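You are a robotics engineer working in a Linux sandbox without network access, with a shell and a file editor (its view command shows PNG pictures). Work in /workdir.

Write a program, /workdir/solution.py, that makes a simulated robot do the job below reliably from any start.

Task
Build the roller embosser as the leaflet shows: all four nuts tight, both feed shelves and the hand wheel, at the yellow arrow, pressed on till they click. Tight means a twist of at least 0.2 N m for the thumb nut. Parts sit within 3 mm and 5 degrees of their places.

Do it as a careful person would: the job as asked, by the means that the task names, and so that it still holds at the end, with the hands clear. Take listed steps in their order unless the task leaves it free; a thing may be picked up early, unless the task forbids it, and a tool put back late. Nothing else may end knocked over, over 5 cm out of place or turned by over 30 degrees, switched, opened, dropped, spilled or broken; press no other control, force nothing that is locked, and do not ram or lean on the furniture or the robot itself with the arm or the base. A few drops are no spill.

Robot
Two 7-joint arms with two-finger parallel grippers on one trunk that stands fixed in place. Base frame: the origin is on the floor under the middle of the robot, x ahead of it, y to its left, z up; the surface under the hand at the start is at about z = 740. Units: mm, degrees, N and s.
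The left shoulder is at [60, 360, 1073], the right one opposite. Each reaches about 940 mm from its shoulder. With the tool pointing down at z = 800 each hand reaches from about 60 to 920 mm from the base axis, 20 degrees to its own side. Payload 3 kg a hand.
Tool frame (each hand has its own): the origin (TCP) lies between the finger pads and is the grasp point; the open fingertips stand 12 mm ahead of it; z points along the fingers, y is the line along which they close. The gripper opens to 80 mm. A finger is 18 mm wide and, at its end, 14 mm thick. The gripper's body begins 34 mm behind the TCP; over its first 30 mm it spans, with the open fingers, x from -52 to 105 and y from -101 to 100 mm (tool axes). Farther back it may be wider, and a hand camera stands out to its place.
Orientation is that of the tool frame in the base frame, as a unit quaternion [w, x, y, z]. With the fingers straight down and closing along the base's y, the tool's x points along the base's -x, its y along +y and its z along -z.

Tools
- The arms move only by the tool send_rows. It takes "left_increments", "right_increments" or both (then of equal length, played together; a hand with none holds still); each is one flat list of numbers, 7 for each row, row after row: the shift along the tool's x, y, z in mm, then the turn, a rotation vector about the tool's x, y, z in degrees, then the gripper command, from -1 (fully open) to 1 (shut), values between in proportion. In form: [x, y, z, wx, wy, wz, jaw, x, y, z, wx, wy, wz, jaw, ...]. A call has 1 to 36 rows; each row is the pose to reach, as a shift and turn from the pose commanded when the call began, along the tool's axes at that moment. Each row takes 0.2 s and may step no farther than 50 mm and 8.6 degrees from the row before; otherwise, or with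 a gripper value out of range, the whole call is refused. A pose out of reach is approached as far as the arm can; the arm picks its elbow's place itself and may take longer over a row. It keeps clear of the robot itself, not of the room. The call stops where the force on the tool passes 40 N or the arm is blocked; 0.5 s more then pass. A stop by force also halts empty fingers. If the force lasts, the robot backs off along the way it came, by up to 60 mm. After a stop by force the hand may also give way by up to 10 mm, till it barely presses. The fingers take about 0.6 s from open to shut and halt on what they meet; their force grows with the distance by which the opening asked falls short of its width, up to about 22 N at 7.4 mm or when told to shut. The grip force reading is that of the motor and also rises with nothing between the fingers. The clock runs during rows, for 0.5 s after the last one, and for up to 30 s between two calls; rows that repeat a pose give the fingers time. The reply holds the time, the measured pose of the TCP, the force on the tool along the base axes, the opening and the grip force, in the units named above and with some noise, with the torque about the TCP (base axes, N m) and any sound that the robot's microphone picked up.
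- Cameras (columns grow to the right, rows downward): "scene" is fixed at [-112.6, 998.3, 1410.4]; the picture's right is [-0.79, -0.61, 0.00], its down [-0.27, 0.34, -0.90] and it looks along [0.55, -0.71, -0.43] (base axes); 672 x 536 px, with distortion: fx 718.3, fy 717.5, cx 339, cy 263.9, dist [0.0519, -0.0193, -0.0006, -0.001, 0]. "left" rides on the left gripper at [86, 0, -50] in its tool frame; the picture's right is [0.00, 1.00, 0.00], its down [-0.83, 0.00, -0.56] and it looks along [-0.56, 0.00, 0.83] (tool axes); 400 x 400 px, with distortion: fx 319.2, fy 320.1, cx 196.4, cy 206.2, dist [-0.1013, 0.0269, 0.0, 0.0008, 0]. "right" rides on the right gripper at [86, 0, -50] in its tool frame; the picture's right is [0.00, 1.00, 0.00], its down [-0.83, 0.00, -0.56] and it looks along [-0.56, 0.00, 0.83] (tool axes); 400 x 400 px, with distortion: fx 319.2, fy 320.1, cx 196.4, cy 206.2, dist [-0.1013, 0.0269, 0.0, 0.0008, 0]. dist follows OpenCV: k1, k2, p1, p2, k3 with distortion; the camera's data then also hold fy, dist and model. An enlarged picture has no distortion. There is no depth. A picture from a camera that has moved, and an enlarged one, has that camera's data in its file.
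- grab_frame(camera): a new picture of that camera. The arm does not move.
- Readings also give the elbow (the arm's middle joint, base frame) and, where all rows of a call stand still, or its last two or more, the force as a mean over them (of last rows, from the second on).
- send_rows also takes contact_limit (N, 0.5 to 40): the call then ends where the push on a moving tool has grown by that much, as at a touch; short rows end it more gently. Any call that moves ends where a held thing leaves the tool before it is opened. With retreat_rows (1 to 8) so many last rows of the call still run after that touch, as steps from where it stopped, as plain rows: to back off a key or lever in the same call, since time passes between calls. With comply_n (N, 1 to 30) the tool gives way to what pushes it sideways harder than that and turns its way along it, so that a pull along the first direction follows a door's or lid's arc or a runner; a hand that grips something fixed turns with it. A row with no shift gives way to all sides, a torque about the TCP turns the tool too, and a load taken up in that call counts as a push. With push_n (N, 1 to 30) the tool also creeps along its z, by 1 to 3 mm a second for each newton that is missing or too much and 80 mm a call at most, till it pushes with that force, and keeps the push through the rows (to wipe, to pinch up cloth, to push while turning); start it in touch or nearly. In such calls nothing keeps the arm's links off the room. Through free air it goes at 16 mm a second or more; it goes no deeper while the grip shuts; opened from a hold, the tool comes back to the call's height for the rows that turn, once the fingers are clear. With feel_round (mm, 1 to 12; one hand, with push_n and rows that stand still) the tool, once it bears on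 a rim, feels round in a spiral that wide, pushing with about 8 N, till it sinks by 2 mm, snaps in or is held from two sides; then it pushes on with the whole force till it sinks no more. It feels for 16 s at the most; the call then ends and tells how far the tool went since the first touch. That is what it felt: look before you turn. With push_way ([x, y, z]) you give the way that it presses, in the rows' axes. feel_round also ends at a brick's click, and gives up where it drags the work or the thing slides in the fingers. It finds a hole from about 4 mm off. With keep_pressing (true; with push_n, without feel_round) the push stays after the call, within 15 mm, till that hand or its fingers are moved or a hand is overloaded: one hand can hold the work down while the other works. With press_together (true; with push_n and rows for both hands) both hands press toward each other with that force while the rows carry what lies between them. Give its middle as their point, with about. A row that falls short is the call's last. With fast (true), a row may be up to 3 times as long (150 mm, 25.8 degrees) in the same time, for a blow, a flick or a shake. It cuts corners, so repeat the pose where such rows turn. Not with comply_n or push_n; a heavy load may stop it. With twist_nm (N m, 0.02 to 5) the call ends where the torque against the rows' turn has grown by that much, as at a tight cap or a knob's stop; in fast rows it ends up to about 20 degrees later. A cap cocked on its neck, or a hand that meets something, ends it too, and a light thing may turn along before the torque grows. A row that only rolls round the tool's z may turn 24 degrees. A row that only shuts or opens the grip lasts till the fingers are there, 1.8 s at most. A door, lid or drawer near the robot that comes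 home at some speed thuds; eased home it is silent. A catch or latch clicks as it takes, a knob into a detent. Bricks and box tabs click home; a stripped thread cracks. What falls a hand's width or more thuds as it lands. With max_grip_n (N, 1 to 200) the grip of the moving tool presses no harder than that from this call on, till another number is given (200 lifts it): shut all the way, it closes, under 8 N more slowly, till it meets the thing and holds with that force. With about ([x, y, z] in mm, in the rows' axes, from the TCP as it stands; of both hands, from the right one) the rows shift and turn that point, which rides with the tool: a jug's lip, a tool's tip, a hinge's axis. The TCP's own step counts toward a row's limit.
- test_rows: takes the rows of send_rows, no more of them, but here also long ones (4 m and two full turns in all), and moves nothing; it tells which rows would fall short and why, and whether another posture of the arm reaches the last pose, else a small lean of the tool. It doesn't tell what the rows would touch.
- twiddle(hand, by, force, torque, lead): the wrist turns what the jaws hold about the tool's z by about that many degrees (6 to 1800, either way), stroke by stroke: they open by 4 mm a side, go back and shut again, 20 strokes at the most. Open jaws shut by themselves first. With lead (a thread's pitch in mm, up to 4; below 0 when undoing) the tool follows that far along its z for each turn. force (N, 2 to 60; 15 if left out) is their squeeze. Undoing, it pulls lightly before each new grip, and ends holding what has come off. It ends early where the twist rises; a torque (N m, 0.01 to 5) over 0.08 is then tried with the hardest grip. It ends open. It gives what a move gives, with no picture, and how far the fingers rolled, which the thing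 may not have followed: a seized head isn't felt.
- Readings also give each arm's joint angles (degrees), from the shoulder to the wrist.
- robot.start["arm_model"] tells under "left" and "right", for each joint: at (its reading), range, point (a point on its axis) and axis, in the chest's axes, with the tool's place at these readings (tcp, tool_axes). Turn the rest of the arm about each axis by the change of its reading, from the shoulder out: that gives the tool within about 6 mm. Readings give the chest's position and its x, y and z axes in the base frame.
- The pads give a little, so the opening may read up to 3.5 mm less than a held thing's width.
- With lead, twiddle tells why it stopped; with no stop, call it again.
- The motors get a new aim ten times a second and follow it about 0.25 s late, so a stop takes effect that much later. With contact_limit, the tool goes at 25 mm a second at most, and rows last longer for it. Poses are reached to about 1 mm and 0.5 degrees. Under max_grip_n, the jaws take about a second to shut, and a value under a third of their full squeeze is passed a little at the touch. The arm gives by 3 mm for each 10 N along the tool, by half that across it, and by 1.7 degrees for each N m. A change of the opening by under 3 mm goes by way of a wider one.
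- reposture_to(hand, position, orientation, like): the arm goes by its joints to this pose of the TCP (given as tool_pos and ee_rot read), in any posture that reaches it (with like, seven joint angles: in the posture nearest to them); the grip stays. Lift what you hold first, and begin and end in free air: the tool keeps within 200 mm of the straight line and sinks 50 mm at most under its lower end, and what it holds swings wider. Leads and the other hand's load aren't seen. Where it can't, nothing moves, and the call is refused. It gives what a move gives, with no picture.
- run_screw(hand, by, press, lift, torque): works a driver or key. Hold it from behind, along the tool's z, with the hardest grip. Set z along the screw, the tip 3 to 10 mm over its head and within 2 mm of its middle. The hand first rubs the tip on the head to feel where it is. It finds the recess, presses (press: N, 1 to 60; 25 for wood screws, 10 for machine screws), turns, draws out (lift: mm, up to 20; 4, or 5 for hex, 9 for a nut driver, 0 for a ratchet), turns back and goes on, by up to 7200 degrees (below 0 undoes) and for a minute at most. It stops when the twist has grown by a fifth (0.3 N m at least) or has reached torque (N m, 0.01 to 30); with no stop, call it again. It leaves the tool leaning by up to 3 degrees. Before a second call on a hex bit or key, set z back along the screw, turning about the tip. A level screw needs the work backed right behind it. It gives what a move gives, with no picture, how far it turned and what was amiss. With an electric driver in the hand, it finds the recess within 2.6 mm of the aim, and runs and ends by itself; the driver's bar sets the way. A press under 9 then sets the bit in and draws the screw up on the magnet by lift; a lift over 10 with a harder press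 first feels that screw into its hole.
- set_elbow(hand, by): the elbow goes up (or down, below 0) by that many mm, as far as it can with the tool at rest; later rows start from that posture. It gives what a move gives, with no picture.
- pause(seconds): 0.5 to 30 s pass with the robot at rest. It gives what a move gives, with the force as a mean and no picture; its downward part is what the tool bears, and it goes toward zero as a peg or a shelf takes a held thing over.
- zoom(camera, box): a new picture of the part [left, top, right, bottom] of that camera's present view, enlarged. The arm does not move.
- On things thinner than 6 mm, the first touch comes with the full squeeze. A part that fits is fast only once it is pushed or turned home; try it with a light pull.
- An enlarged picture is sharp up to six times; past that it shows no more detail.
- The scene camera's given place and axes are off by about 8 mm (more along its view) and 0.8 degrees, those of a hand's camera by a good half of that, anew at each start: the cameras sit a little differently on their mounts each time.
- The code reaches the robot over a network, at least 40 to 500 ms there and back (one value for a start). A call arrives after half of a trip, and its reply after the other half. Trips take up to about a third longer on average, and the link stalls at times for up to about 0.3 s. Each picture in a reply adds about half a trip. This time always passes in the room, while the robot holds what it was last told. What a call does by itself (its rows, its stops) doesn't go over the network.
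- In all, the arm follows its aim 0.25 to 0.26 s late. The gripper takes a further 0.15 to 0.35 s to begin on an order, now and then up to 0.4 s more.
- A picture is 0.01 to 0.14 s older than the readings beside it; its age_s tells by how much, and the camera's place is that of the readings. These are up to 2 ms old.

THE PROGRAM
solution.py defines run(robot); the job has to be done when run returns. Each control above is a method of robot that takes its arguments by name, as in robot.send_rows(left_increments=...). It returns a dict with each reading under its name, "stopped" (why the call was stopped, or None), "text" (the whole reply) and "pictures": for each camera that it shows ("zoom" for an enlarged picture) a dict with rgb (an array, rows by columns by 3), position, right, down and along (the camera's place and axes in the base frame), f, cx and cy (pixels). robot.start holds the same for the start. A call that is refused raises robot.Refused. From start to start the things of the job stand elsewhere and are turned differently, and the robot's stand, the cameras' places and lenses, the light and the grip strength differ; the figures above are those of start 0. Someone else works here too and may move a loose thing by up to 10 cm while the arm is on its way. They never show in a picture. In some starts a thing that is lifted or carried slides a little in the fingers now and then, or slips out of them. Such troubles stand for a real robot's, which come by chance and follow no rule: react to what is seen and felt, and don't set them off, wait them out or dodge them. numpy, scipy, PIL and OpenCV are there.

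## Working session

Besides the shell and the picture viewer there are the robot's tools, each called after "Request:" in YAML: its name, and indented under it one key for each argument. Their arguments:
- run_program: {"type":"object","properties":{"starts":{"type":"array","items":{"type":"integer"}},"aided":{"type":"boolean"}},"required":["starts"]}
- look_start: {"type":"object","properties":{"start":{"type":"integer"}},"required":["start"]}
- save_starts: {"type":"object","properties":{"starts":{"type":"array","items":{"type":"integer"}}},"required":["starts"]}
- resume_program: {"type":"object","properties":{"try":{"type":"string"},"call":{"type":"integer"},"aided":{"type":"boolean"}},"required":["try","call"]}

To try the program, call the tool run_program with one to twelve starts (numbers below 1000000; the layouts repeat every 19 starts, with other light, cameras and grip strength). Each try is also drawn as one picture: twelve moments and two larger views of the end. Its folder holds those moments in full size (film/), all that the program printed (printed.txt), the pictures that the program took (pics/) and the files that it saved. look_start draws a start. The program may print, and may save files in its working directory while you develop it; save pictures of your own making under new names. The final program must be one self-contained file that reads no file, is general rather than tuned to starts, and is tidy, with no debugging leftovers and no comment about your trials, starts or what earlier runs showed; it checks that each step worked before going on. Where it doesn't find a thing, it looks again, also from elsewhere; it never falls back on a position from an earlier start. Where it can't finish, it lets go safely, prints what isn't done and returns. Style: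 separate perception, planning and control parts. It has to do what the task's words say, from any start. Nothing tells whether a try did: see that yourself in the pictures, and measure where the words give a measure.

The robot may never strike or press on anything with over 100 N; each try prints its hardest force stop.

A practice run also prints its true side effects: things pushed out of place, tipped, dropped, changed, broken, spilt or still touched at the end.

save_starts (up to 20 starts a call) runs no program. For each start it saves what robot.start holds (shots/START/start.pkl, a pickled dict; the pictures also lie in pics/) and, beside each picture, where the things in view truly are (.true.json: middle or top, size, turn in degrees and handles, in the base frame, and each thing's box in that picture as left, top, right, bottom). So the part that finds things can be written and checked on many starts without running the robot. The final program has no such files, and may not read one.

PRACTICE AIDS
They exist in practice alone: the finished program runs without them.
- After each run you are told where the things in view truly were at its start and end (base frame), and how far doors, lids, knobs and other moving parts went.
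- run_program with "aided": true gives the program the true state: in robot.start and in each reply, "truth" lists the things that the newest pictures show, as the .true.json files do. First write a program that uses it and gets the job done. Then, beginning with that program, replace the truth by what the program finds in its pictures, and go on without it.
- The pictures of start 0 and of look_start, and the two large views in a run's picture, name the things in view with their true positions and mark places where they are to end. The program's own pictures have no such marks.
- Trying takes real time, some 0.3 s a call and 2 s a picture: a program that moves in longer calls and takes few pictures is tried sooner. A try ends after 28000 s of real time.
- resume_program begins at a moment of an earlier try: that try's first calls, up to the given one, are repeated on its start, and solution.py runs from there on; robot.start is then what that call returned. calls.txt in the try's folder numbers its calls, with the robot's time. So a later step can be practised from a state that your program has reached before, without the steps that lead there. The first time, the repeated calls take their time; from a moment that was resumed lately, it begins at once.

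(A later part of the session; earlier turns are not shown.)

```bash
cd /workdir; ls; cat mk.sh; wc -l src/*
```

```text
exp
mk.sh
pics
runs
shots
solution.py
src
start0
tmp
#!/bin/sh
cat "$@" | grep -v '# module$' > /workdir/solution.py
  201 src/a_geometry.py
  181 src/b_parts.py
  395 src/c_vision.py
  203 src/d_finding.py
  334 src/e_planning.py
 1314 total
```

```bash
cd /workdir; cat src/a_geometry.py src/b_parts.py
```

```text
import functools
import itertools
import re

import cv2
import numpy as np
from scipy.linalg import block_diag
from scipy.spatial import ConvexHull
from scipy.spatial.transform import Rotation

# ======================================================================
# Geometry: rigid poses as 4 x 4 matrices, convex solids, edge models
# ======================================================================

EX, EY, EZ = np.eye(3)


def unit(v):
    v = np.asarray(v, float)
    return v / np.maximum(np.linalg.norm(v, axis=-1, keepdims=True), 1e-12)


def turn(axis, degrees):
    return Rotation.from_rotvec(unit(axis) * np.radians(degrees)).as_matrix()


def rotvec(R):
    return Rotation.from_matrix(R).as_rotvec(degrees=True)


def pose(p=(0, 0, 0), R=None):
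    T = np.eye(4)
    T[:3, 3] = p
    if R is not None:
        T[:3, :3] = R
    return T


def inverse(T):
    return pose(-T[:3, :3].T @ T[:3, 3], T[:3, :3].T)


def apply(T, points):
    return np.asarray(points, float) @ T[:3, :3].T + T[:3, 3]


def shifted(T, d):
    return pose(T[:3, 3] + d, T[:3, :3])


def nudged(T, x):
    """T shifted by x[:3] (mm) and turned about its own origin by x[3:] (radians)."""
    return pose(T[:3, 3] + x[:3], Rotation.from_rotvec(x[3:]).as_matrix() @ T[:3, :3])


def offset(A, B):
    """The six numbers by which A is nudged to give B."""
    return np.r_[B[:3, 3] - A[:3, 3], np.radians(rotvec(B[:3, :3] @ A[:3, :3].T))]


def gap(A, B):
    """Distance (mm) and angle (degrees) between two poses."""
    x = offset(A, B)
    return np.linalg.norm(x[:3]), np.degrees(np.linalg.norm(x[3:]))


def between(A, B, share):
    return nudged(A, offset(A, B) * share)


def dot(a, b):
    return (a * b).sum(-1)


def angle(a, b):
    return np.degrees(np.arccos(np.clip(dot(unit(a), unit(b)), -1, 1)))


def swing(a, b):
    """The smallest rotation that takes direction a to direction b."""
    axis = np.cross(a, b)
    if np.linalg.norm(axis) < 1e-9:
        axis = np.cross(a, EX if abs(unit(a)[0]) < 0.9 else EY)
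    return turn(axis, angle(a, b))


def heading(v):
    return np.degrees(np.arctan2(v[1], v[0]))


class Solid:
    """A convex body: corner points, and faces as normals . p <= limits."""

    def __init__(self, corners, normals):
        self.corners = np.asarray(corners, float)
        self.normals = np.asarray(normals, float)
        self.limits = (self.corners @ self.normals.T).max(0)
        self.middle = self.corners.mean(0)
        self.radius = np.linalg.norm(self.corners - self.middle, axis=1).max()

    def moved(self, T):
        return Solid(apply(T, self.corners), self.normals @ T[:3, :3].T)

    def distance(self, points):
        """A lower bound of the distance from the body, negative inside."""
        return (points @ self.normals.T - self.limits).max(-1)

    def hides(self, eye, points, skin=0.25):
        room = self.limits - skin - self.normals @ eye
        slope = (points - eye) @ self.normals.T
        t = room / np.where(np.abs(slope) < 1e-9, 1e-9, slope)
        enter = np.where(slope < 0, t, 0).max(1)
        leave = np.where(slope >= 0, t, 1).min(1)
        return enter < np.minimum(leave, 1)


def box(x, y, z):
    return Solid(list(itertools.product(x, y, z)), np.vstack([np.eye(3), -np.eye(3)]))


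def ring(centre, axis, radius, sides, phase=0.0):
    a = np.radians(phase + np.arange(sides) * 360 / sides)
    u, v = np.roll(axis, 1), np.roll(axis, 2)
    return np.asarray(centre, float) + radius * (np.outer(np.cos(a), u) + np.outer(np.sin(a), v))


def prism(centre, axis, radius, span, sides=16):
    corners = np.vstack([ring(centre + axis * s, axis, radius, sides) for s in span])
    return Solid(corners, np.vstack([ring((0, 0, 0), axis, 1, sides, 180 / sides), axis, -axis]))


class Shape:
    """A part as convex solids plus the edges that show in a picture."""

    def __init__(self, pitch):
        self.pitch = pitch
        self.solids, self.tubes = [], []
        self.points, self.tangents = np.zeros((0, 3)), np.zeros((0, 3))

    def _add(self, points, tangents):
        self.points = np.vstack([self.points, points])
        self.tangents = np.vstack([self.tangents, np.broadcast_to(unit(tangents), points.shape)])

    def line(self, a, b):
        a, b = np.asarray(a, float), np.asarray(b, float)
        n = max(1, int(round(np.linalg.norm(b - a) / self.pitch)))
        self._add(a + np.outer((np.arange(n) + 0.5) / n, b - a), b - a)

    def outline(self, corners, closed=True):
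        for i in range(len(corners) - (not closed)):
            self.line(corners[i], corners[(i + 1) % len(corners)])

    def circle(self, centre, axis, radius):
        points = ring(centre, axis, radius, max(16, int(round(6.28 * radius / self.pitch))))
        self._add(points, np.cross(axis, points - centre))

    def block(self, x, y, z):
        solid = box(x, y, z)
        self.solids.append(solid)
        for a, b in itertools.combinations(solid.corners, 2):
            if np.count_nonzero(a - b) == 1:
                self.line(a, b)

    def cylinder(self, centre, axis, radius, span, rims=(0, 1)):
        centre = np.asarray(centre, float)
        self.solids.append(prism(centre, axis, radius, span))
        n = max(2, int(round((span[1] - span[0]) / self.pitch)))
        along = span[0] + (np.arange(n) + 0.5) / n * (span[1] - span[0])
        self.tubes.append((centre + np.outer(along, axis), axis, radius))
        for end in rims:
            self.circle(centre + axis * span[end], axis, radius)

    def edges(self, eye):
        """Edge points and tangents, with the outlines of cylinders as seen from eye."""
        points, tangents = [self.points], [self.tangents]
        for spine, axis, radius in self.tubes:
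            out = eye - spine[0]
            out = out - axis * (out @ axis)
            c = min(radius / max(np.linalg.norm(out), 1e-9), 1.0)
            for side in (1, -1):
                rim = unit(out) * c + side * np.cross(axis, unit(out)) * np.sqrt(1 - c * c)
                points.append(spine + radius * rim)
                tangents.append(np.broadcast_to(axis, spine.shape))
        return np.vstack(points), np.vstack(tangents)

    def cloud(self):
        """Points on all edges and along the cylinders, for clearance checks."""
        sides = [spine + r * way for spine, axis, r in self.tubes for way in ring((0, 0, 0), axis, 1, 8)]
        return np.vstack([self.points, *sides, *(s.corners for s in self.solids)])

    def distance(self, points):
        """A lower bound of how near the nearest of the points comes to the shape."""
        return min(solid.distance(points).min() for solid in self.solids)

    def visible_edges(self, eye):
        points, tangents = self.edges(eye)
        seen = np.ones(len(points), bool)
        for solid in self.solids:
            seen[seen] = ~solid.hides(eye, points[seen])
        return points[seen], tangents[seen]
from a_geometry import *  # module

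# ======================================================================
# The kit and the hand (mm). The base's frame has its origin under the
# middle of the plate and its x along the yellow arrow.
# ======================================================================

TABLE_Z = 740.0
BOARD_THICKNESS = 8.0
POSTS = [(x, y) for x in (80, -80) for y in (26, -26)]
POST_TOP = 121.0
ORIGIN = np.zeros(3)
PLATE_TOP = 17.5
ARROW = np.array([(66, -46, 18.1), (66, -68.2, 18.1), (94.3, -57.1, 18.1)])


def base_shape():
    s = Shape(3.0)
    s.block((-100, 100), (-75, 75), (1.3, PLATE_TOP))
    for x, y in POSTS:
        a, b = np.sign(x), np.sign(y)
        s.outline([(a * u, b * v, PLATE_TOP) for u, v in ((42, 22), (50, 22), (50, 64), (42, 64))])
        s.cylinder((x, y, 0), EZ, 3.9, (PLATE_TOP, POST_TOP - 4), rims=())
        s.circle(np.array((x, y, POST_TOP - 0.2)), EZ, 2.95)
    s.outline(ARROW)
    return s


def block_shape(height, notched):
    s, h = Shape(2.0), height / 2
    for y in (26, -26):
        s.circle(np.array((0, y, h)), EZ, 4.9)
        s.circle(np.array((0, y, -h)), EZ, 4.9)
    if not notched:
        s.block((-10, 10), (-37, 37), (-h, h))
        return s
    s.solids += [box((-10, 10), (-37, 37), (-h, h - 10.3)),
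                 box((-10, 10), (5.4, 37), (-h, h)), box((-10, 10), (-37, -5.4), (-h, h))]
    side = [(37, -h), (37, h), (7, h), (5.4, h - 1.6), (5.4, h - 4.9), (4.7, h - 7.6), (2.7, h - 9.6)]
    side += [(0, h - 10.3)] + [(-y, z) for y, z in side[::-1]]
    for x in (10, -10):
        s.outline([(x, y, z) for y, z in side])
    for y, z in side[:3] + side[-3:]:
        s.line((-10, y, z), (10, y, z))
    return s


def roller_shape(long_end):
    s = Shape(3.0)
    s.cylinder(ORIGIN, EX, 15, (-68, 68))
    s.cylinder(ORIGIN, EX, 5, (68, long_end), rims=(1,))
    s.cylinder(ORIGIN, EX, 5, (-91.5, -68), rims=(0,))
    return s


def shelf_shape():
    s = Shape(2.5)
    s.block((-48.9, 48.9), (-24.9, 24.9), (17.8, 20.9))
    for x in ((43.1, 48.9), (-48.9, -43.1)):
        s.block(x, (-24.9, 24.9), (20.9, 32.8))
        s.block(x, (-19.8, 19.8), (-33, 17.8))
    return s


def bridge_shape():
    s = Shape(3.0)
    s.block((-92, 92), (-37, 37), (-4, 4))
    s.block((-34.7, 34.7), (-6.5, 6.5), (4, 23.7))
    for x, y in POSTS:
        s.circle(np.array((x, y, 4)), EZ, 4.85)
        s.circle(np.array((x, y, -4)), EZ, 4.85)
    return s


def nut_shape():
    s = Shape(1.5)
    s.solids.append(prism(ORIGIN, EZ, 13, (-4, 8), 12))
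    s.cylinder(ORIGIN, EZ, 12.8, (-4, 8))
    s.solids.pop()
    s.cylinder(ORIGIN, EZ, 8, (-8, -4), rims=(0,))
    s.circle(EZ * 8, EZ, 4.3)
    s.circle(EZ * -8, EZ, 4.3)
    return s


def wheel_shape():
    s = Shape(2.0)
    s.cylinder(ORIGIN, EX, 27, (-9, 9))
    s.circle(EX * 9.1, EX, 14)
    s.circle(EX * -9, EX, 5.3)
    return s


def board_shape():
    s = Shape(8.0)
    s.block((-155, 155), (-125, 125), (-4, 4))
    return s


def leaflet_shape(lengthwise=True):
    """A card that leans back by 30 degrees from its front edge, with the room under it."""
    s, w = Shape(8.0), 208
    for x, z in ((0, 4), (47.5, 86.3), (152, 267)) if lengthwise else ():
        s.line((x, w, z), (x, -w, z))
    for y in (w, -w):
        s.outline([(191, y, 2), (0, y, 3), (152, y, 267)], closed=False)
    corners = [(x, y, z) for y in (w, -w) for x, z in ((-2.3, 0), (191, 0), (191, 267), (152, 267))]
    s.solids.append(Solid(corners, [EX, -EX, EY, -EY, EZ, -EZ, turn(EY, 30) @ -EX]))
    return s


SHAPES = {
    "base": base_shape(),
    "black": block_shape(36, True),
    "white": block_shape(30, True),
    "red": block_shape(12, False),
    "grey": roller_shape(91.5),
    "pink": roller_shape(113.5),
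    "shelf": shelf_shape(),
    "bridge": bridge_shape(),
    "nut": nut_shape(),
    "wheel": wheel_shape(),
    "board": board_shape(),
    "leaflet": leaflet_shape(),
}
LEAFLET_ENDS = leaflet_shape(lengthwise=False)
KIT = {"black": 2, "grey": 1, "white": 2, "pink": 1, "shelf": 2, "red": 2, "bridge": 1, "nut": 4, "wheel": 1}

# The ways a thing can lie: the axis of its own that points up, and the turn
# about the vertical after which it looks the same. The usual way comes first.
BLOCK_RESTS = [(EZ, 180), (EX, 360), (-EZ, 180), (EY, 360)]
RESTS = {
    "base": [(EZ, 360)],
    "board": [(EZ, 180)],
    "leaflet": [(EZ, 360)],
    "black": BLOCK_RESTS,
    "white": BLOCK_RESTS,
    "red": [(EZ, 180), (EX, 180), (unit((1, 0, 1.5)), 360)],
    "grey": [(EZ, 180)],
    "pink": [(EZ, 360)],
    "shelf": [(EZ, 180), (EY, 360), (-EZ, 180), (EX, 360)],
    "bridge": [(EZ, 180), (EY, 360), (unit((0, 0.67, -1)), 360)],
    "nut": [(EZ, 1), (EX, 360), (unit((1, 0, 0.9)), 360), (-EZ, 1), (unit((1, 0, -0.9)), 360)],
    "wheel": [(EZ, 360), (EX, 1), (-EX, 1)],
}


# Where each part ends, in the base's frame.
SEATS = {
    "black": [(80, 0, 35.8), (-80, 0, 35.8)],
    "grey": [(0, 0, 48.3)],
    "white": [(80, 0, 68.8), (-80, 0, 68.8)],
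    "pink": [(0, 0, 78.8)],
    "shelf": [(0, 43, 43), (0, -43, 43)],
    "red": [(80, 0, 89.8), (-80, 0, 89.8)],
    "bridge": [(0, 0, 99.8)],
    "nut": [(x, y, 111.8) for x, y in POSTS],
    "wheel": [(107, 0, 78.8)],
}
MOUNT = pose((86, 0, -50), np.column_stack([EY, unit((-0.8268, 0, -0.5625)), unit((-0.5625, 0, 0.8268))]))


@functools.cache
def hand_shape(opening):
    """The gripper, its camera and the wrist, in the tool frame."""
    s, w = Shape(4.0), opening / 2
    for side in (1, -1):
        s.block((-9.5, 9.5), sorted((side * w, side * (w + 15))), (-9, 12))
        s.block((-10, 10), sorted((side * (w + 7), side * (w + 21))), (-18, -9))
        s.block((-11, 11), sorted((side * (w + 10), side * (w + 27))), (-35, -18))
    s.pitch = 8.0
    s.block((-21, 21), (-103, 103), (-75, -35))
    s.block((-32, 32), (-106, 106), (-130, -75))
    s.block((-52, -21), (-16, 16), (-86, -47))
    s.block((76, 105), (-15, 15), (-86, -50))
    s.block((105, 112), (-15, 15), (-80, -60))
    s.block((30, 76), (-6, 6), (-102, -72))
    s.pitch = 16.0
    s.block((-80, 80), (-80, 80), (-160, -112))
    s.block((-50, 50), (-50, 50), (-260, -160))
    return s
```

```bash
cd /workdir; cat src/c_vision.py
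```

```text
from b_parts import *  # module

# ======================================================================
# Perception: pictures, fitting a part's edges, searching the table
# ======================================================================

# Ranges of warmth, greenness (log ratios, the table being zero) and
# log brightness against the picture's median.
ANY = (-9, 9)
COLOURS = {
    "base": ((-9, -0.16), (-0.02, 9), ANY),
    "black": ((-0.25, 0.5), (-0.16, 0.07), (-9, -0.45)),
    "white": ((-0.02, 0.3), (-0.08, 0.015), (-0.45, 9)),
    "red": ((0.55, 9), (-9, -0.2), ANY),
    "grey": ((-0.25, 0.22), (-0.1, 0.01), (-1.2, 0.15)),
    "pink": ((0.0, 0.7), (-9, -0.12), ANY),
    "shelf": ((0.12, 0.38), (-0.02, 0.07), (-0.45, 9)),
    "bridge": ((-0.15, 0.3), (-0.1, 0.01), ANY),
    "nut": ((0.62, 9), (0.08, 9), ANY),
    "wheel": ((-0.25, 0.5), (-0.16, 0.07), (-9, -0.4)),
    "board": ((0.32, 0.75), (-0.04, 0.09), (-0.8, 9)),
    "leaflet": ((0.05, 0.3), (-0.08, -0.005), (-0.3, 9)),
}
COLOUR_SLACK = (0.07, 0.035, 0.25)


def tones(rgb):
    log = np.log(cv2.GaussianBlur(rgb.astype(np.float32), (0, 0), 1.0) + 4)
    r, g, b = cv2.split(log)
    return np.dstack([r - b, g - (r + b) / 2, (r + g + b) / 3])


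def sample(image, pixels):
    pixels = pixels.astype(np.float32)
    return cv2.remap(image, pixels[..., 0], pixels[..., 1], cv2.INTER_LINEAR)


class Camera:
    """What is learnt about one camera: its error on the mount and its colour cast."""

    def __init__(self):
        self.error = np.eye(4)
        self.cast = np.zeros(2)

    def balance(self, pictures):
        t = np.vstack([tones(p.rgb)[::3, ::3].reshape(-1, 3) for p in pictures])
        t = t[(np.abs(t[:, 0]) < 0.22) & (np.abs(t[:, 1] - 0.02) < 0.06) & (t[:, 2] > 4.2)]
        if len(t) > 500:
            self.cast = np.array([np.percentile(t[:, 0], 40), np.median(t[:, 1])])


class Picture:
    def __init__(self, data, camera, opening):
        self.rgb, self.camera = data["rgb"], camera
        axes = np.column_stack([data["right"], data["down"], data["along"]])
        self.reported = pose(data["position"], Rotation.from_matrix(axes).as_matrix())
        tool = self.reported @ inverse(MOUNT)
        self.fingers = [s.moved(tool) for s in hand_shape(round(opening)).solids[:6]]
        self.focal = np.array([data["f"], data.get("fy", data["f"])])
        self.centre = np.array([data["cx"], data["cy"]])
        self.dist = np.array(data.get("dist", np.zeros(5)), float)
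        self.size = np.array(self.rgb.shape[1::-1])
        r, g, b = cv2.split(cv2.GaussianBlur(self.rgb.astype(np.float32), (0, 0), 0.8))
        light = (r + g + b) / 3
        self.features = np.dstack([light, 1.2 * (r - b), 2.0 * (g - (r + b) / 2)])
        scale = 8 * (cv2.GaussianBlur(light, (0, 0), 4)[..., None] + 20)
        self.gx = cv2.Sobel(self.features, -1, 1, 0) / scale
        self.gy = cv2.Sobel(self.features, -1, 0, 1) / scale
        self._likeness = {}

    @property
    def place(self):
        return self.reported @ self.camera.error

    def project(self, points):
        """Pixels and depths of points in the base frame."""
        place = self.place
        q = (points - place[:3, 3]) @ place[:3, :3]
        depth = np.maximum(q[..., 2], 1.0)
        x, y = np.clip(q[..., 0] / depth, -2, 2), np.clip(q[..., 1] / depth, -2, 2)
        if self.dist.any():
            k1, k2, p1, p2, k3 = self.dist
            r = x * x + y * y
            x, y = (x * k + 2 * p1 * x * y + p2 * (r + 2 * x * x),
                    y * k + p1 * (r + 2 * y * y) + 2 * p2 * x * y)
        return np.stack([x, y], -1) * self.focal + self.centre, depth

    def on_level(self, pixels, z):
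        """Where the rays through pixels meet the level plane at height z."""
        matrix = np.array([[self.focal[0], 0, self.centre[0]], [0, self.focal[1], self.centre[1]], [0, 0, 1]])
        flat = cv2.undistortPoints(np.asarray(pixels, float).reshape(-1, 1, 2), matrix, self.dist)[:, 0]
        rays = np.column_stack([flat, np.ones(len(flat))]) @ self.place[:3, :3].T
        eye = self.place[:3, 3]
        return eye + rays * ((z - eye[2]) / np.minimum(rays[:, 2:], -0.05))

    def holds(self, pixels, margin=3):
        return ((pixels > margin) & (pixels < self.size - 1 - margin)).all(-1)

    def shows(self, points, blinds=()):
        seen = self.holds(self.project(points)[0])
        eye = self.place[:3, 3]
        for solid in self.fingers + list(blinds):
            if seen.any():
                seen[seen] = ~solid.hides(eye, points[seen], skin=-0.5)
        return seen

    def likeness(self, colour):
        """For each pixel, from 0 to 1, how well it has the named colour."""
        if colour not in self._likeness:
            t = tones(self.rgb)
            t -= np.r_[self.camera.cast, np.percentile(t[..., 2], 60)].astype(np.float32)
            like = np.ones(t.shape[:2], np.float32)
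            for i, (low, high) in enumerate(COLOURS[colour]):
                inside = np.minimum(t[..., i] - low, high - t[..., i])
                like *= np.clip(0.7 + inside / COLOUR_SLACK[i], 0, 1)
            self._likeness[colour] = like
        return self._likeness[colour]

    def open_view(self):
        """1 where the fingers leave the view free."""
        free = np.ones(self.rgb.shape[:2], np.float32)
        for solid in self.fingers:
            corners = self.project(solid.corners)[0].astype(np.int32)
            cv2.fillConvexPoly(free, cv2.convexHull(corners), 0)
        return cv2.erode(free, np.ones((13, 13)), borderValue=0)

    def find_edges(self, pixels, normals, reach):
        """Offset along each normal to the likeliest edge, and that edge's strength from 0 to 1."""
        steps = np.linspace(-1, 1, 2 * int(np.clip(3 * reach, 5, 24)) + 1) * max(2 * reach, 2.5)
        track = pixels[:, None] + steps[None, :, None] * normals[:, None]
        gx, gy = sample(self.gx, track), sample(self.gy, track)
        nx, ny = normals.astype(np.float32).T[:, :, None, None]
        across = np.sqrt(((gx * nx + gy * ny) ** 2).sum(2))
        along = np.sqrt(((gy * nx - gx * ny) ** 2).sum(2))
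        peak = across > 2 * along
        peak[:, 1:-1] &= (across[:, 1:-1] >= across[:, :-2]) & (across[:, 1:-1] > across[:, 2:])
        peak[:, [0, -1]] = False
        merit = peak * across / (across + 0.06) * np.exp(-0.5 * (steps / reach) ** 2)
        i, k = np.arange(len(pixels)), merit.argmax(1).clip(1, len(steps) - 2)
        a, b, c = across[i, k - 1], across[i, k], across[i, k + 1]
        shift = ((a - c) / np.minimum(2 * (a + c - 2 * b), -1e-9)).clip(-1, 1)
        return steps[k] + shift * (steps[1] - steps[0]), peak[i, k] * b * b / (b * b + 0.03 ** 2)


class Match:
    """A shape's visible edge points, each paired with an edge in one picture."""

    def __init__(self, picture, shape, place, reach, blinds=()):
        self.picture = picture
        local, tangents = shape.visible_edges(apply(inverse(place), picture.place[:3, 3]))
        points = apply(place, local)
        pixels, depth = picture.project(points)
        run = picture.project(points + 0.1 * tangents @ place[:3, :3].T)[0] - pixels
        share = np.linalg.norm(run, axis=1) * 10 * depth / picture.focal[0]
        seen = picture.shows(points, blinds) & (share > 0.3)
        self.local, self.count = local[seen], int(seen.sum())
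        self.share = self.count / max(1, np.count_nonzero(share > 0.3))
        if self.count:
            self.pixel_mm = depth[seen].mean() / picture.focal[0]
            self.normals = unit(run[seen])[:, ::-1] * (-1, 1)
            self.reach = max(reach / self.pixel_mm, 1.3)
            self.miss, self.strength = picture.find_edges(pixels[seen], self.normals, self.reach)
            self.found = pixels[seen] + self.miss[:, None] * self.normals
            spacing = shape.pitch * share[seen] / self.pixel_mm
            apart = pixels[seen, None] - pixels[seen]
            across = (apart * self.normals[:, None]).sum(2) ** 2
            lengthwise = ((apart ** 2).sum(2) - across) / np.maximum(spacing, 2)[:, None] ** 2
            crowd = np.exp(-across / 4 - np.pi * lengthwise).sum(1)
            self.length = np.maximum(spacing, 2) * self.pixel_mm / crowd

    def equations(self, place):
        """Points, the way each should move, by how many mm, and the weight of that."""
        points = apply(place, self.local)
        pixels, depth = self.picture.project(points)
        miss = ((self.found - pixels) * self.normals).sum(1)
        flat = (pixels - self.picture.centre) / self.picture.focal
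        ways = np.column_stack([self.normals, -(self.normals * flat).sum(1)]) @ self.picture.place[:3, :3].T
        weight = self.strength / (1 + (2 * self.miss / self.reach) ** 2)
        weight *= min(1, 40 / self.count) / (0.3 ** 2 + (0.5 * self.pixel_mm) ** 2)
        return points, ways, miss * depth / self.picture.focal[0], weight

    def agreement(self):
        """How well each point lies on an edge, from 0 to 1."""
        return self.strength * np.exp(-0.5 * (self.miss / max(1.0, 0.45 / self.pixel_mm)) ** 2)


def stiffness(shift, degrees, axes=np.eye(3)):
    """The weight of a prior with these spreads along and about the given axes."""
    spread = np.r_[np.ones(3) * shift, np.radians(np.ones(3) * degrees)]
    frame = np.kron(np.eye(2), axes)
    return frame @ np.diag(spread ** -2.0) @ frame.T


LOOSE = stiffness(8, 12)
FLAT = stiffness((30, 30, 0.3), (0.05, 0.05, 20))


def fit(shape, start, pictures, prior=LOOSE, reaches=(4, 3, 2, 1.2, 0.8, 0.5), blinds=()):
    """Moves a shape till its edges lie on those of the pictures. Gives the pose and its quality."""
    place = start
    for reach in reaches:
        lhs, rhs = prior.copy(), prior @ offset(place, start)
        for match in (Match(p, shape, place, reach, blinds) for p in pictures):
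            if match.count:
                points, ways, miss, weight = match.equations(place)
                rows = np.hstack([ways, np.cross(points - place[:3, 3], ways)])
                lhs += rows.T @ (rows * weight[:, None])
                rhs += rows.T @ (weight * miss)
        place = nudged(place, np.linalg.solve(lhs, rhs))
    return place, quality(shape, place, pictures, blinds)


def support(shape, place, pictures, blinds=()):
    """The share of a shape's visible edges that the pictures bear out, and their length in mm."""
    matches = [m for m in (Match(p, shape, place, 0.6, blinds) for p in pictures) if m.count > 8]
    if not matches:
        return 0.0, 0.0
    shares = [m.share for m in matches]
    return (float(np.average([np.average(m.agreement(), weights=m.length) for m in matches], weights=shares)),
            float(np.average([m.length.sum() for m in matches], weights=shares)))


def quality(shape, place, pictures, blinds=()):
    return support(shape, place, pictures, blinds)[0]


def calibrate(sightings, base):
    """Finds the hand cameras' errors on their mounts, and the base's pose, from the base as
    seen in several pictures. Each sighting is a picture and the pose fitted in it alone."""
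    shape, start = SHAPES["base"], base
    cameras = list(dict.fromkeys(p.camera for p, _ in sightings))
    prior = block_diag(stiffness((50, 50, 0.5), (0.05, 0.05, 20)), *[stiffness(6, 0.7)] * len(cameras))
    matches = [Match(p, shape, alone, 1.0) for p, alone in sightings]
    for reach in (None, None, 2.0, 1.2, 0.8, 0.6, 0.6):
        if reach:
            matches = [Match(p, shape, base, reach) for p, _ in sightings]
        lhs = prior.copy()
        rhs = prior @ np.concatenate([offset(base, start), *(offset(c.error, np.eye(4)) for c in cameras)])
        for match in (m for m in matches if m.count):
            points, ways, miss, weight = match.equations(base)
            axes, eye = match.picture.reported[:3, :3], match.picture.place[:3, 3]
            rows = np.zeros((match.count, len(cameras) + 1, 6))
            rows[:, 0] = np.hstack([ways, np.cross(points - base[:3, 3], ways)])
            rows[:, 1 + cameras.index(match.picture.camera)] = -np.hstack([ways @ axes, np.cross(points - eye, ways) @ axes])
            rows = rows.reshape(match.count, -1)
            lhs += rows.T @ (rows * weight[:, None])
            rhs += rows.T @ (weight * miss)
        steps = np.linalg.solve(lhs, rhs).reshape(-1, 6)
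        base = nudged(base, steps[0])
        for camera, step in zip(cameras, steps[1:]):
            camera.error = nudged(camera.error, step)
    return base, quality(shape, base, [p for p, _ in sightings])


class Stencil:
    """What a shape, lying one way up, shows from above: level edges and points of its top."""

    def __init__(self, shape, R, highest=105):
        corners = np.vstack([s.corners for s in shape.solids]) @ R.T
        self.R, self.rise = R, -corners[:, 2].min()
        points, tangents = shape.edges(R.T @ EZ * 1000)
        keep = (np.abs(tangents @ R[2]) < 0.5) & (points @ R[2] + self.rise < highest)
        for lean in (EX, -EX, EY, -EY):
            for solid in shape.solids:
                keep &= ~solid.hides(R.T @ (EZ + 0.12 * lean) * 1000, points, skin=0.4)
        chosen = np.flatnonzero(keep)
        chosen = chosen[np.linspace(0, len(chosen) - 1, min(len(chosen), 64)).astype(int)]
        self.points, self.tangents = points[chosen] @ R.T, tangents[chosen] @ R.T
        tops = surface(shape, R.T @ EZ * 1000) @ R.T
        tops = tops[tops[:, 2] + self.rise < highest]
        self.tops = tops[np.linspace(0, len(tops) - 1, min(len(tops), 14)).astype(int)]


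def surface(shape, eye):
    """Points spread over the part of a shape's surface that faces the eye."""
    spots = []
    for solid in shape.solids:
        low, high = solid.corners.min(0), solid.corners.max(0)
        count = int(np.clip(np.prod(np.sort(high - low)[1:]) / 40, 2, 60))
        spread = (np.arange(1, count + 1)[:, None] * (0.8192, 0.6710, 0.5497)) % 1
        inner = low + (high - low) * (0.12 + 0.76 * spread)
        inner = inner[solid.distance(inner) < 0]
        slope = unit(eye - inner) @ solid.normals.T
        room = solid.limits - inner @ solid.normals.T
        spots.append(inner + unit(eye - inner) * np.where(slope > 1e-6, room / np.maximum(slope, 1e-6), 1e9).min(1)[:, None])
    spots = np.vstack(spots)
    for solid in shape.solids:
        spots = spots[~solid.hides(eye, spots)]
    return spots


def colour_share(shape, place, pictures, colour, blinds=()):
    """The share of a shape's visible surface that has the named colour."""
    values = []
    for p in pictures:
        spots = apply(place, surface(shape, apply(inverse(place), p.place[:3, 3])))
        spots = spots[p.shows(spots, blinds)]
        if len(spots):
            values.append(sample(p.likeness(colour), p.project(spots)[0][None])[0])
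    return float(np.concatenate(values).mean()) if values else 0.0


class Sweep:
    """Level edges and colours that the pictures agree on, layer by layer above the table."""

    CELL, LAYER, WAYS, BORDER = 2.5, 4.0, 8, 88

    def __init__(self, pictures, low, high):
        self.corner = np.asarray(low, float)[:2] - self.BORDER * self.CELL
        self.inner = np.ceil((np.asarray(high, float)[:2] - np.asarray(low, float)[:2]) / self.CELL).astype(int)
        self.cells = self.inner + 2 * self.BORDER
        self.views = []
        for p in pictures:
            power = (p.gx ** 2 + p.gy ** 2).sum(2)
            self.views.append((p, p.open_view(), power / (power + 0.04 ** 2)))
        self._maps, self._edges, self._colours = {}, {}, {}

    def _rectified(self, layer):
        """For each picture: its window of cells, its pixel for each cell, and its weight there."""
        if layer not in self._maps:
            z, found = layer * self.LAYER, []
            for p, free, strength in self.views:
                rim = p.on_level(list(itertools.product(*np.linspace(0, p.size, 3).T)), z)[:, :2]
                a, b = (np.clip((e - self.corner) / self.CELL, 0, self.cells).astype(int)
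                        for e in (rim.min(0), rim.max(0)))
                if (b - a).min() < 4:
                    continue
                xy = (np.mgrid[a[0]:b[0], a[1]:b[1]].transpose(1, 2, 0)) * self.CELL + self.corner
                pixels, depth = p.project(np.dstack([xy, np.full(xy.shape[:2], z)]))
                steep = (p.place[2, 3] - z) / np.hypot(np.linalg.norm(xy - p.place[:2, 3], axis=2), p.place[2, 3] - z)
                weight = sample(free, pixels) * np.minimum(p.focal[0] / depth, 1.5) ** 2 * steep ** 3
                window = np.s_[a[0]:b[0], a[1]:b[1]]
                found.append((p, strength, window, pixels.astype(np.float32), weight.astype(np.float32)))
            total = np.full(self.cells, 0.02, np.float32)
            for _, _, window, _, weight in found:
                total[window] += weight
            self._maps[layer] = [(*v[:4], v[4] / total[v[2]]) for v in found]
        return self._maps[layer]

    def edges(self, layer):
        if layer not in self._edges:
            layers = np.zeros((self.WAYS, *self.cells), np.float32)
            for p, strength, window, pixels, weight in self._rectified(layer):
                fine = cv2.resize(pixels, None, fx=2, fy=2)
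                flat = cv2.GaussianBlur(sample(p.features, fine), (0, 0), 0.7)
                gx, gy = cv2.Sobel(flat, -1, 0, 1), cv2.Sobel(flat, -1, 1, 0)
                ones = np.ones((1, 3))
                c, s = cv2.transform(gy * gy - gx * gx, ones), cv2.transform(-2 * gx * gy, ones)
                gain = sample(strength, fine) / (c * c + s * s + 1e-6)
                for k in range(self.WAYS):
                    a = 2 * np.pi * k / self.WAYS
                    along = np.maximum(cv2.addWeighted(c, np.cos(a), s, np.sin(a), 0), 0)
                    wide = cv2.dilate(along * along * gain, np.ones((3, 3)))
                    layers[k][window] += weight * cv2.resize(wide, weight.shape[::-1], interpolation=cv2.INTER_AREA)
            self._edges[layer] = [(255 * (e - 0.6 * cv2.blur(e, (7, 7))).clip(0, 1)).astype(np.uint8) for e in layers]
        return self._edges[layer]

    def colour(self, layer, name):
        if (layer, name) not in self._colours:
            total = np.zeros(self.cells, np.float32)
            for p, _, window, pixels, weight in self._rectified(layer):
                total[window] += weight * sample(p.likeness(name), pixels)
            self._colours[layer, name] = (255 * total).astype(np.uint8)
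        return self._colours[layer, name]

    def _gather(self, planes, points):
        total = np.zeros(self.inner, np.uint16)
        steps = np.rint(points[:, :2] / self.CELL).astype(int).clip(-self.BORDER, self.BORDER) + self.BORDER
        for plane, (i, j) in zip(planes, steps):
            total += plane[i:i + self.inner[0], j:j + self.inner[1]]
        return total.astype(np.float32) / (255 * len(planes))

    def search(self, stencil, colour, yaws, heights, count):
        """The best places for a stencil whose origin is at one of the heights, as (score, pose)."""
        best, which = np.zeros(self.inner, np.float32), np.zeros(self.inner, int)
        trials = list(itertools.product(yaws, heights))
        for n, (yaw, z) in enumerate(trials):
            R = turn(EZ, yaw)
            points, tangents, tops = stencil.points @ R.T, stencil.tangents @ R.T, stencil.tops @ R.T
            ways = np.rint(np.arctan2(tangents[:, 1], tangents[:, 0]) / np.pi * self.WAYS).astype(int) % self.WAYS
            layers = np.rint((points[:, 2] + z) / self.LAYER).astype(int)
            score = self._gather([self.edges(a)[k] for a, k in zip(layers, ways)], points)
            layers = 2 * np.rint((tops[:, 2] + z) / self.LAYER / 2).astype(int)
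            score *= self._gather([self.colour(a, colour) for a in layers], tops)
            which[score > best] = n
            np.maximum(best, score, out=best)
        found = []
        while len(found) < count and best.max() > 0.03:
            i, j = np.unravel_index(best.argmax(), best.shape)
            yaw, z = trials[which[i, j]]
            xy = self.corner + (np.array([i, j]) + self.BORDER) * self.CELL
            found.append((float(best[i, j]), pose((*xy, z), turn(EZ, yaw) @ stencil.R)))
            best[max(0, i - 7):i + 8, max(0, j - 7):j + 8] = 0
        return found
```

```bash
cd /workdir; cat src/d_finding.py
```

```text
from c_vision import *  # module

PLAUSIBLE = 0.3


class Thing:
    """Something on the table, with its pose and how well the pictures bear it out."""

    def __init__(self, kind, place, score=1.0, evidence=0.0):
        self.kind, self.place, self.score, self.evidence = kind, place, score, evidence
        self.shape = SHAPES[kind]
        self.solids = [s.moved(place) for s in self.shape.solids]
        self.middle = place[:3, 3]

    def overlaps(self, other, depth=4.0):
        for a, b in ((self, other), (other, self)):
            points = np.vstack([apply(a.place, a.shape.points), [s.middle for s in a.solids]])
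            if any((s.distance(points) < -depth).any() for s in b.solids):
                return True
        return np.linalg.norm(self.middle - other.middle) < 12

    def bottom(self):
        return min(s.corners[:, 2].min() for s in self.solids)


def solids_of(things):
    return [s for thing in things for s in thing.solids]


def squared_up(kind, place):
    """The same pose of a round or reversible part, with its own z as near upward as can be."""
    R = place[:3, :3]
    if kind in ("grey", "pink", "wheel") and abs(R[2, 0]) < 0.9:
        y = unit(np.cross(EZ, R[:, 0]))
        R = np.column_stack([R[:, 0], y, np.cross(R[:, 0], y)])
    elif kind == "nut" and abs(R[2, 2]) < 0.9:
        y = unit(np.cross(R[:, 2], EZ))
        R = np.column_stack([np.cross(y, R[:, 2]), y, R[:, 2]])
    elif kind == "red" and R[2, 2] < 0:
        R = R @ turn(EY, 180)
    return pose(place[:3, 3], R)


STENCILS = {kind: [Stencil(SHAPES[kind], swing(up, EZ)) for up, _ in ways] for kind, ways in RESTS.items()}


def best_views(pictures, point, count=4):
    """The pictures that show a point from nearest."""
    showing = [p for p in pictures if p.shows(point[None])[0]]
    return sorted(showing, key=lambda p: np.linalg.norm(p.place[:3, 3] - point) / p.focal[0])[:count]


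def yellowness(points, facing, pictures, blinds=()):
    """How far the pictures show a patch as yellow: from -1 (not at all) to 1, and 0 if unseen."""
    votes = []
    for p in pictures:
        slant = unit(p.place[:3, 3] - points[0]) @ facing
        seen = points[p.shows(points, blinds)]
        if slant > 0.1 and len(seen):
            votes.append(slant * (2 * sample(p.likeness("nut"), p.project(seen)[0][None]).mean() - 1))
    return sum(votes) / max(1.0, np.abs(votes).sum())


def arrow_seen(place, pictures, blinds=()):
    return yellowness(apply(place, (ARROW + 2 * ARROW.mean(0)) / 3), EZ, pictures, blinds)


def right_way_round(kind, place, pictures, blinds=()):
    """Turns the base or the wheel end for end if its yellow mark shows at the other end."""
    def mark(T):
        if kind == "base":
            return arrow_seen(T, pictures, blinds)
        return yellowness(apply(T, ring(9.2 * EX, EX, 9.5, 8)), T[:3, 0], pictures, blinds)

    return max((place, place @ pose(R=turn(EZ, 180))), key=mark)


def rated(kind, place, pictures, blinds):
    share, length = support(SHAPES[kind], place, pictures, blinds)
    trust = colour_share(SHAPES[kind], place, pictures, kind, blinds) ** 0.5
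    trust *= (1 if len(pictures) > 1 else 0.85) * (1 if place[2, 2] > 0.9 else 0.9)
    return Thing(kind, place, share * trust, (share - 0.25) * length * trust)


def examine(kind, guess, pictures, others):
    """Fits a thing near a guess of its pose; a loose part may lie a little askew."""
    shape = SHAPES[kind]
    if kind not in KIT:
        place = fit(shape, guess, pictures, FLAT, (10, 8, 5, 3, 2, 1))[0]
        if kind == "leaflet":
            place = max((place @ pose((0, y, 0)) for y in range(-60, 61, 6)),
                        key=lambda T: fit(LEAFLET_ENDS, T, pictures, FLAT, (3, 1.5))[1])
        return rated(kind, place, pictures, ())
    pictures = best_views(pictures, guess[:3, 3])
    blinds = [s for s in solids_of(others) if s.distance(guess[:3, 3]) < 120]
    place, score = fit(shape, guess, pictures, blinds=blinds)
    if 0.33 < score < 0.6:
        for axis in (EX, EY, -EX, -EY):
            other = fit(shape, nudged(guess, np.r_[ORIGIN, 0.2 * axis]), pictures, blinds=blinds)
            if other[1] > score + 0.02:
                place, score = other
    place = squared_up(kind, place)
    if kind == "wheel":
        place = right_way_round(kind, place, pictures, blinds)
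    return rated(kind, place, pictures, blinds)


def candidates(kind, sweep, pictures, others, count, highest):
    """Fitted poses for things of a kind, from the best places of a sweep."""
    guesses = []
    for stencil, (_, period) in zip(STENCILS[kind], RESTS[kind]):
        size = np.linalg.norm(stencil.points[:, :2], axis=1).max()
        yaws = np.linspace(0, period, int(np.ceil(period / min(15, 250 / size))), endpoint=False)
        if kind == "leaflet":
            yaws = yaws[np.cos(np.radians(yaws)) > 0.8]
        floors = np.arange(0, highest + 5 * (kind in ("grey", "pink")) + 1, 4) if kind in KIT else np.zeros(1)
        guesses += sweep.search(stencil, kind, yaws, TABLE_Z + stencil.rise + floors, count)
    filled = [s for s in solids_of(others) if s.radius > 20]
    guesses = [(score, g) for score, g in guesses if all(s.distance(g[:3, 3]) > -2 for s in filled)]
    guesses.sort(key=lambda g: -g[0])
    found = [examine(kind, guess, pictures, others) for _, guess in guesses[:3 * count]]
    return [t for t in found if t.score > PLAUSIBLE and t.bottom() > TABLE_Z - 7]


def find(wanted, pictures, low, high, others, highest=BOARD_THICKNESS):
    """Up to the wanted number of each kind within a rectangle of the table. Where
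    two readings claim the same room, the one that explains more edges wins."""
    sweep = Sweep(pictures, low, high)
    pool = [t for kind, n in wanted.items()
            for t in candidates(kind, sweep, pictures, others, n + 2 if kind in KIT else 4 * n, highest)]
    found = []
    for thing in sorted(pool, key=lambda t: -t.evidence):
        room = wanted[thing.kind] > sum(t.kind == thing.kind for t in found)
        rivals = found + [t for t in others if t.kind != "board"]
        if thing.kind == "board":
            room &= all(t.kind != "board" or np.linalg.norm(t.middle - thing.middle) > 240 for t in found)
        elif any(t.kind != "board" and thing.overlaps(t) for t in rivals):
            continue
        if room:
            found.append(thing)
    return found


def sight_base(picture, low, high, blinds=()):
    """The base's pose as one picture alone shows it within a rectangle of the table, or None."""
    prior = stiffness(8, (0.5, 0.5, 5))
    guesses = Sweep([picture], low, high).search(STENCILS["base"][0], "base", np.arange(0, 180, 3), [TABLE_Z], 2)
    fits = [fit(SHAPES["base"], guess, [picture], prior, blinds=blinds) for _, guess in guesses]
    place, score = max(fits, key=lambda f: f[1], default=(None, 0))
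    if score < 0.5:
        return None
    place = right_way_round("base", place, [picture], blinds)
    return place if arrow_seen(place, [picture], blinds) > 0.2 else None


def levelled(place):
    return pose((*place[:2, 3], TABLE_Z), turn(EZ, heading(place[:3, 0])))


class Scene:
    """What is known of the table: the base with its fitted parts, and the things around it."""

    def __init__(self):
        self.base = None
        self.fitted = []
        self.furniture = []
        self.loose = []
        self.cradles = []

    def machine(self):
        if self.base is None:
            return []
        return [Thing("base", self.base)] + [Thing(kind, self.base @ seat) for kind, seat in self.fitted]

    def things(self, without=None):
        return self.machine() + self.furniture + [t for t in self.loose if t is not without]

    def free_seats(self, kind):
        taken = [seat[:3, 3] for k, seat in self.fitted if k == kind]
        return [pose(p) for p in SEATS[kind] if all(np.linalg.norm(p - q) > 15 for q in taken)]

    def track_base(self, picture, held=()):
        """Refits the base in a new picture. Tells whether it shows where it was expected."""
        blinds = solids_of(self.machine()[1:] + list(held) + self.loose)
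        prior = stiffness((1.5, 1.5, 0.2), (0.02, 0.02, 0.5))
        place, score = fit(SHAPES["base"], self.base, [picture], prior, (3, 2, 1.2, 0.8, 0.5), blinds)
        note("base", picture, "base", place, score, self.base, blinds)  # debug
        if score > 0.45:
            self.base = place
        return score > 0.45


def held_pose(kind, expected, tool, picture):
    """Fits a part that is in the fingers; it can only have slid or swung in the plane of the pads."""
    prior = stiffness((3, 0.8, 3), (0.7, 4, 0.7), tool[:3, :3])
    place, score = fit(SHAPES[kind], expected, [picture], prior, (2.5, 1.8, 1.2, 0.8, 0.5, 0.4))
    if score < 0.55:
        for x, z, swung in itertools.product((-6, 0, 6), (0, 6), (-10, 0, 10)):
            guess = tool @ pose((x, 0, z), turn(EY, swung)) @ inverse(tool) @ expected
            other = fit(SHAPES[kind], guess, [picture], prior, (2.5, 1.8, 1.2, 0.8, 0.5, 0.4))
            if other[1] > score + 0.07:
                place, score = other
    return place, score
```

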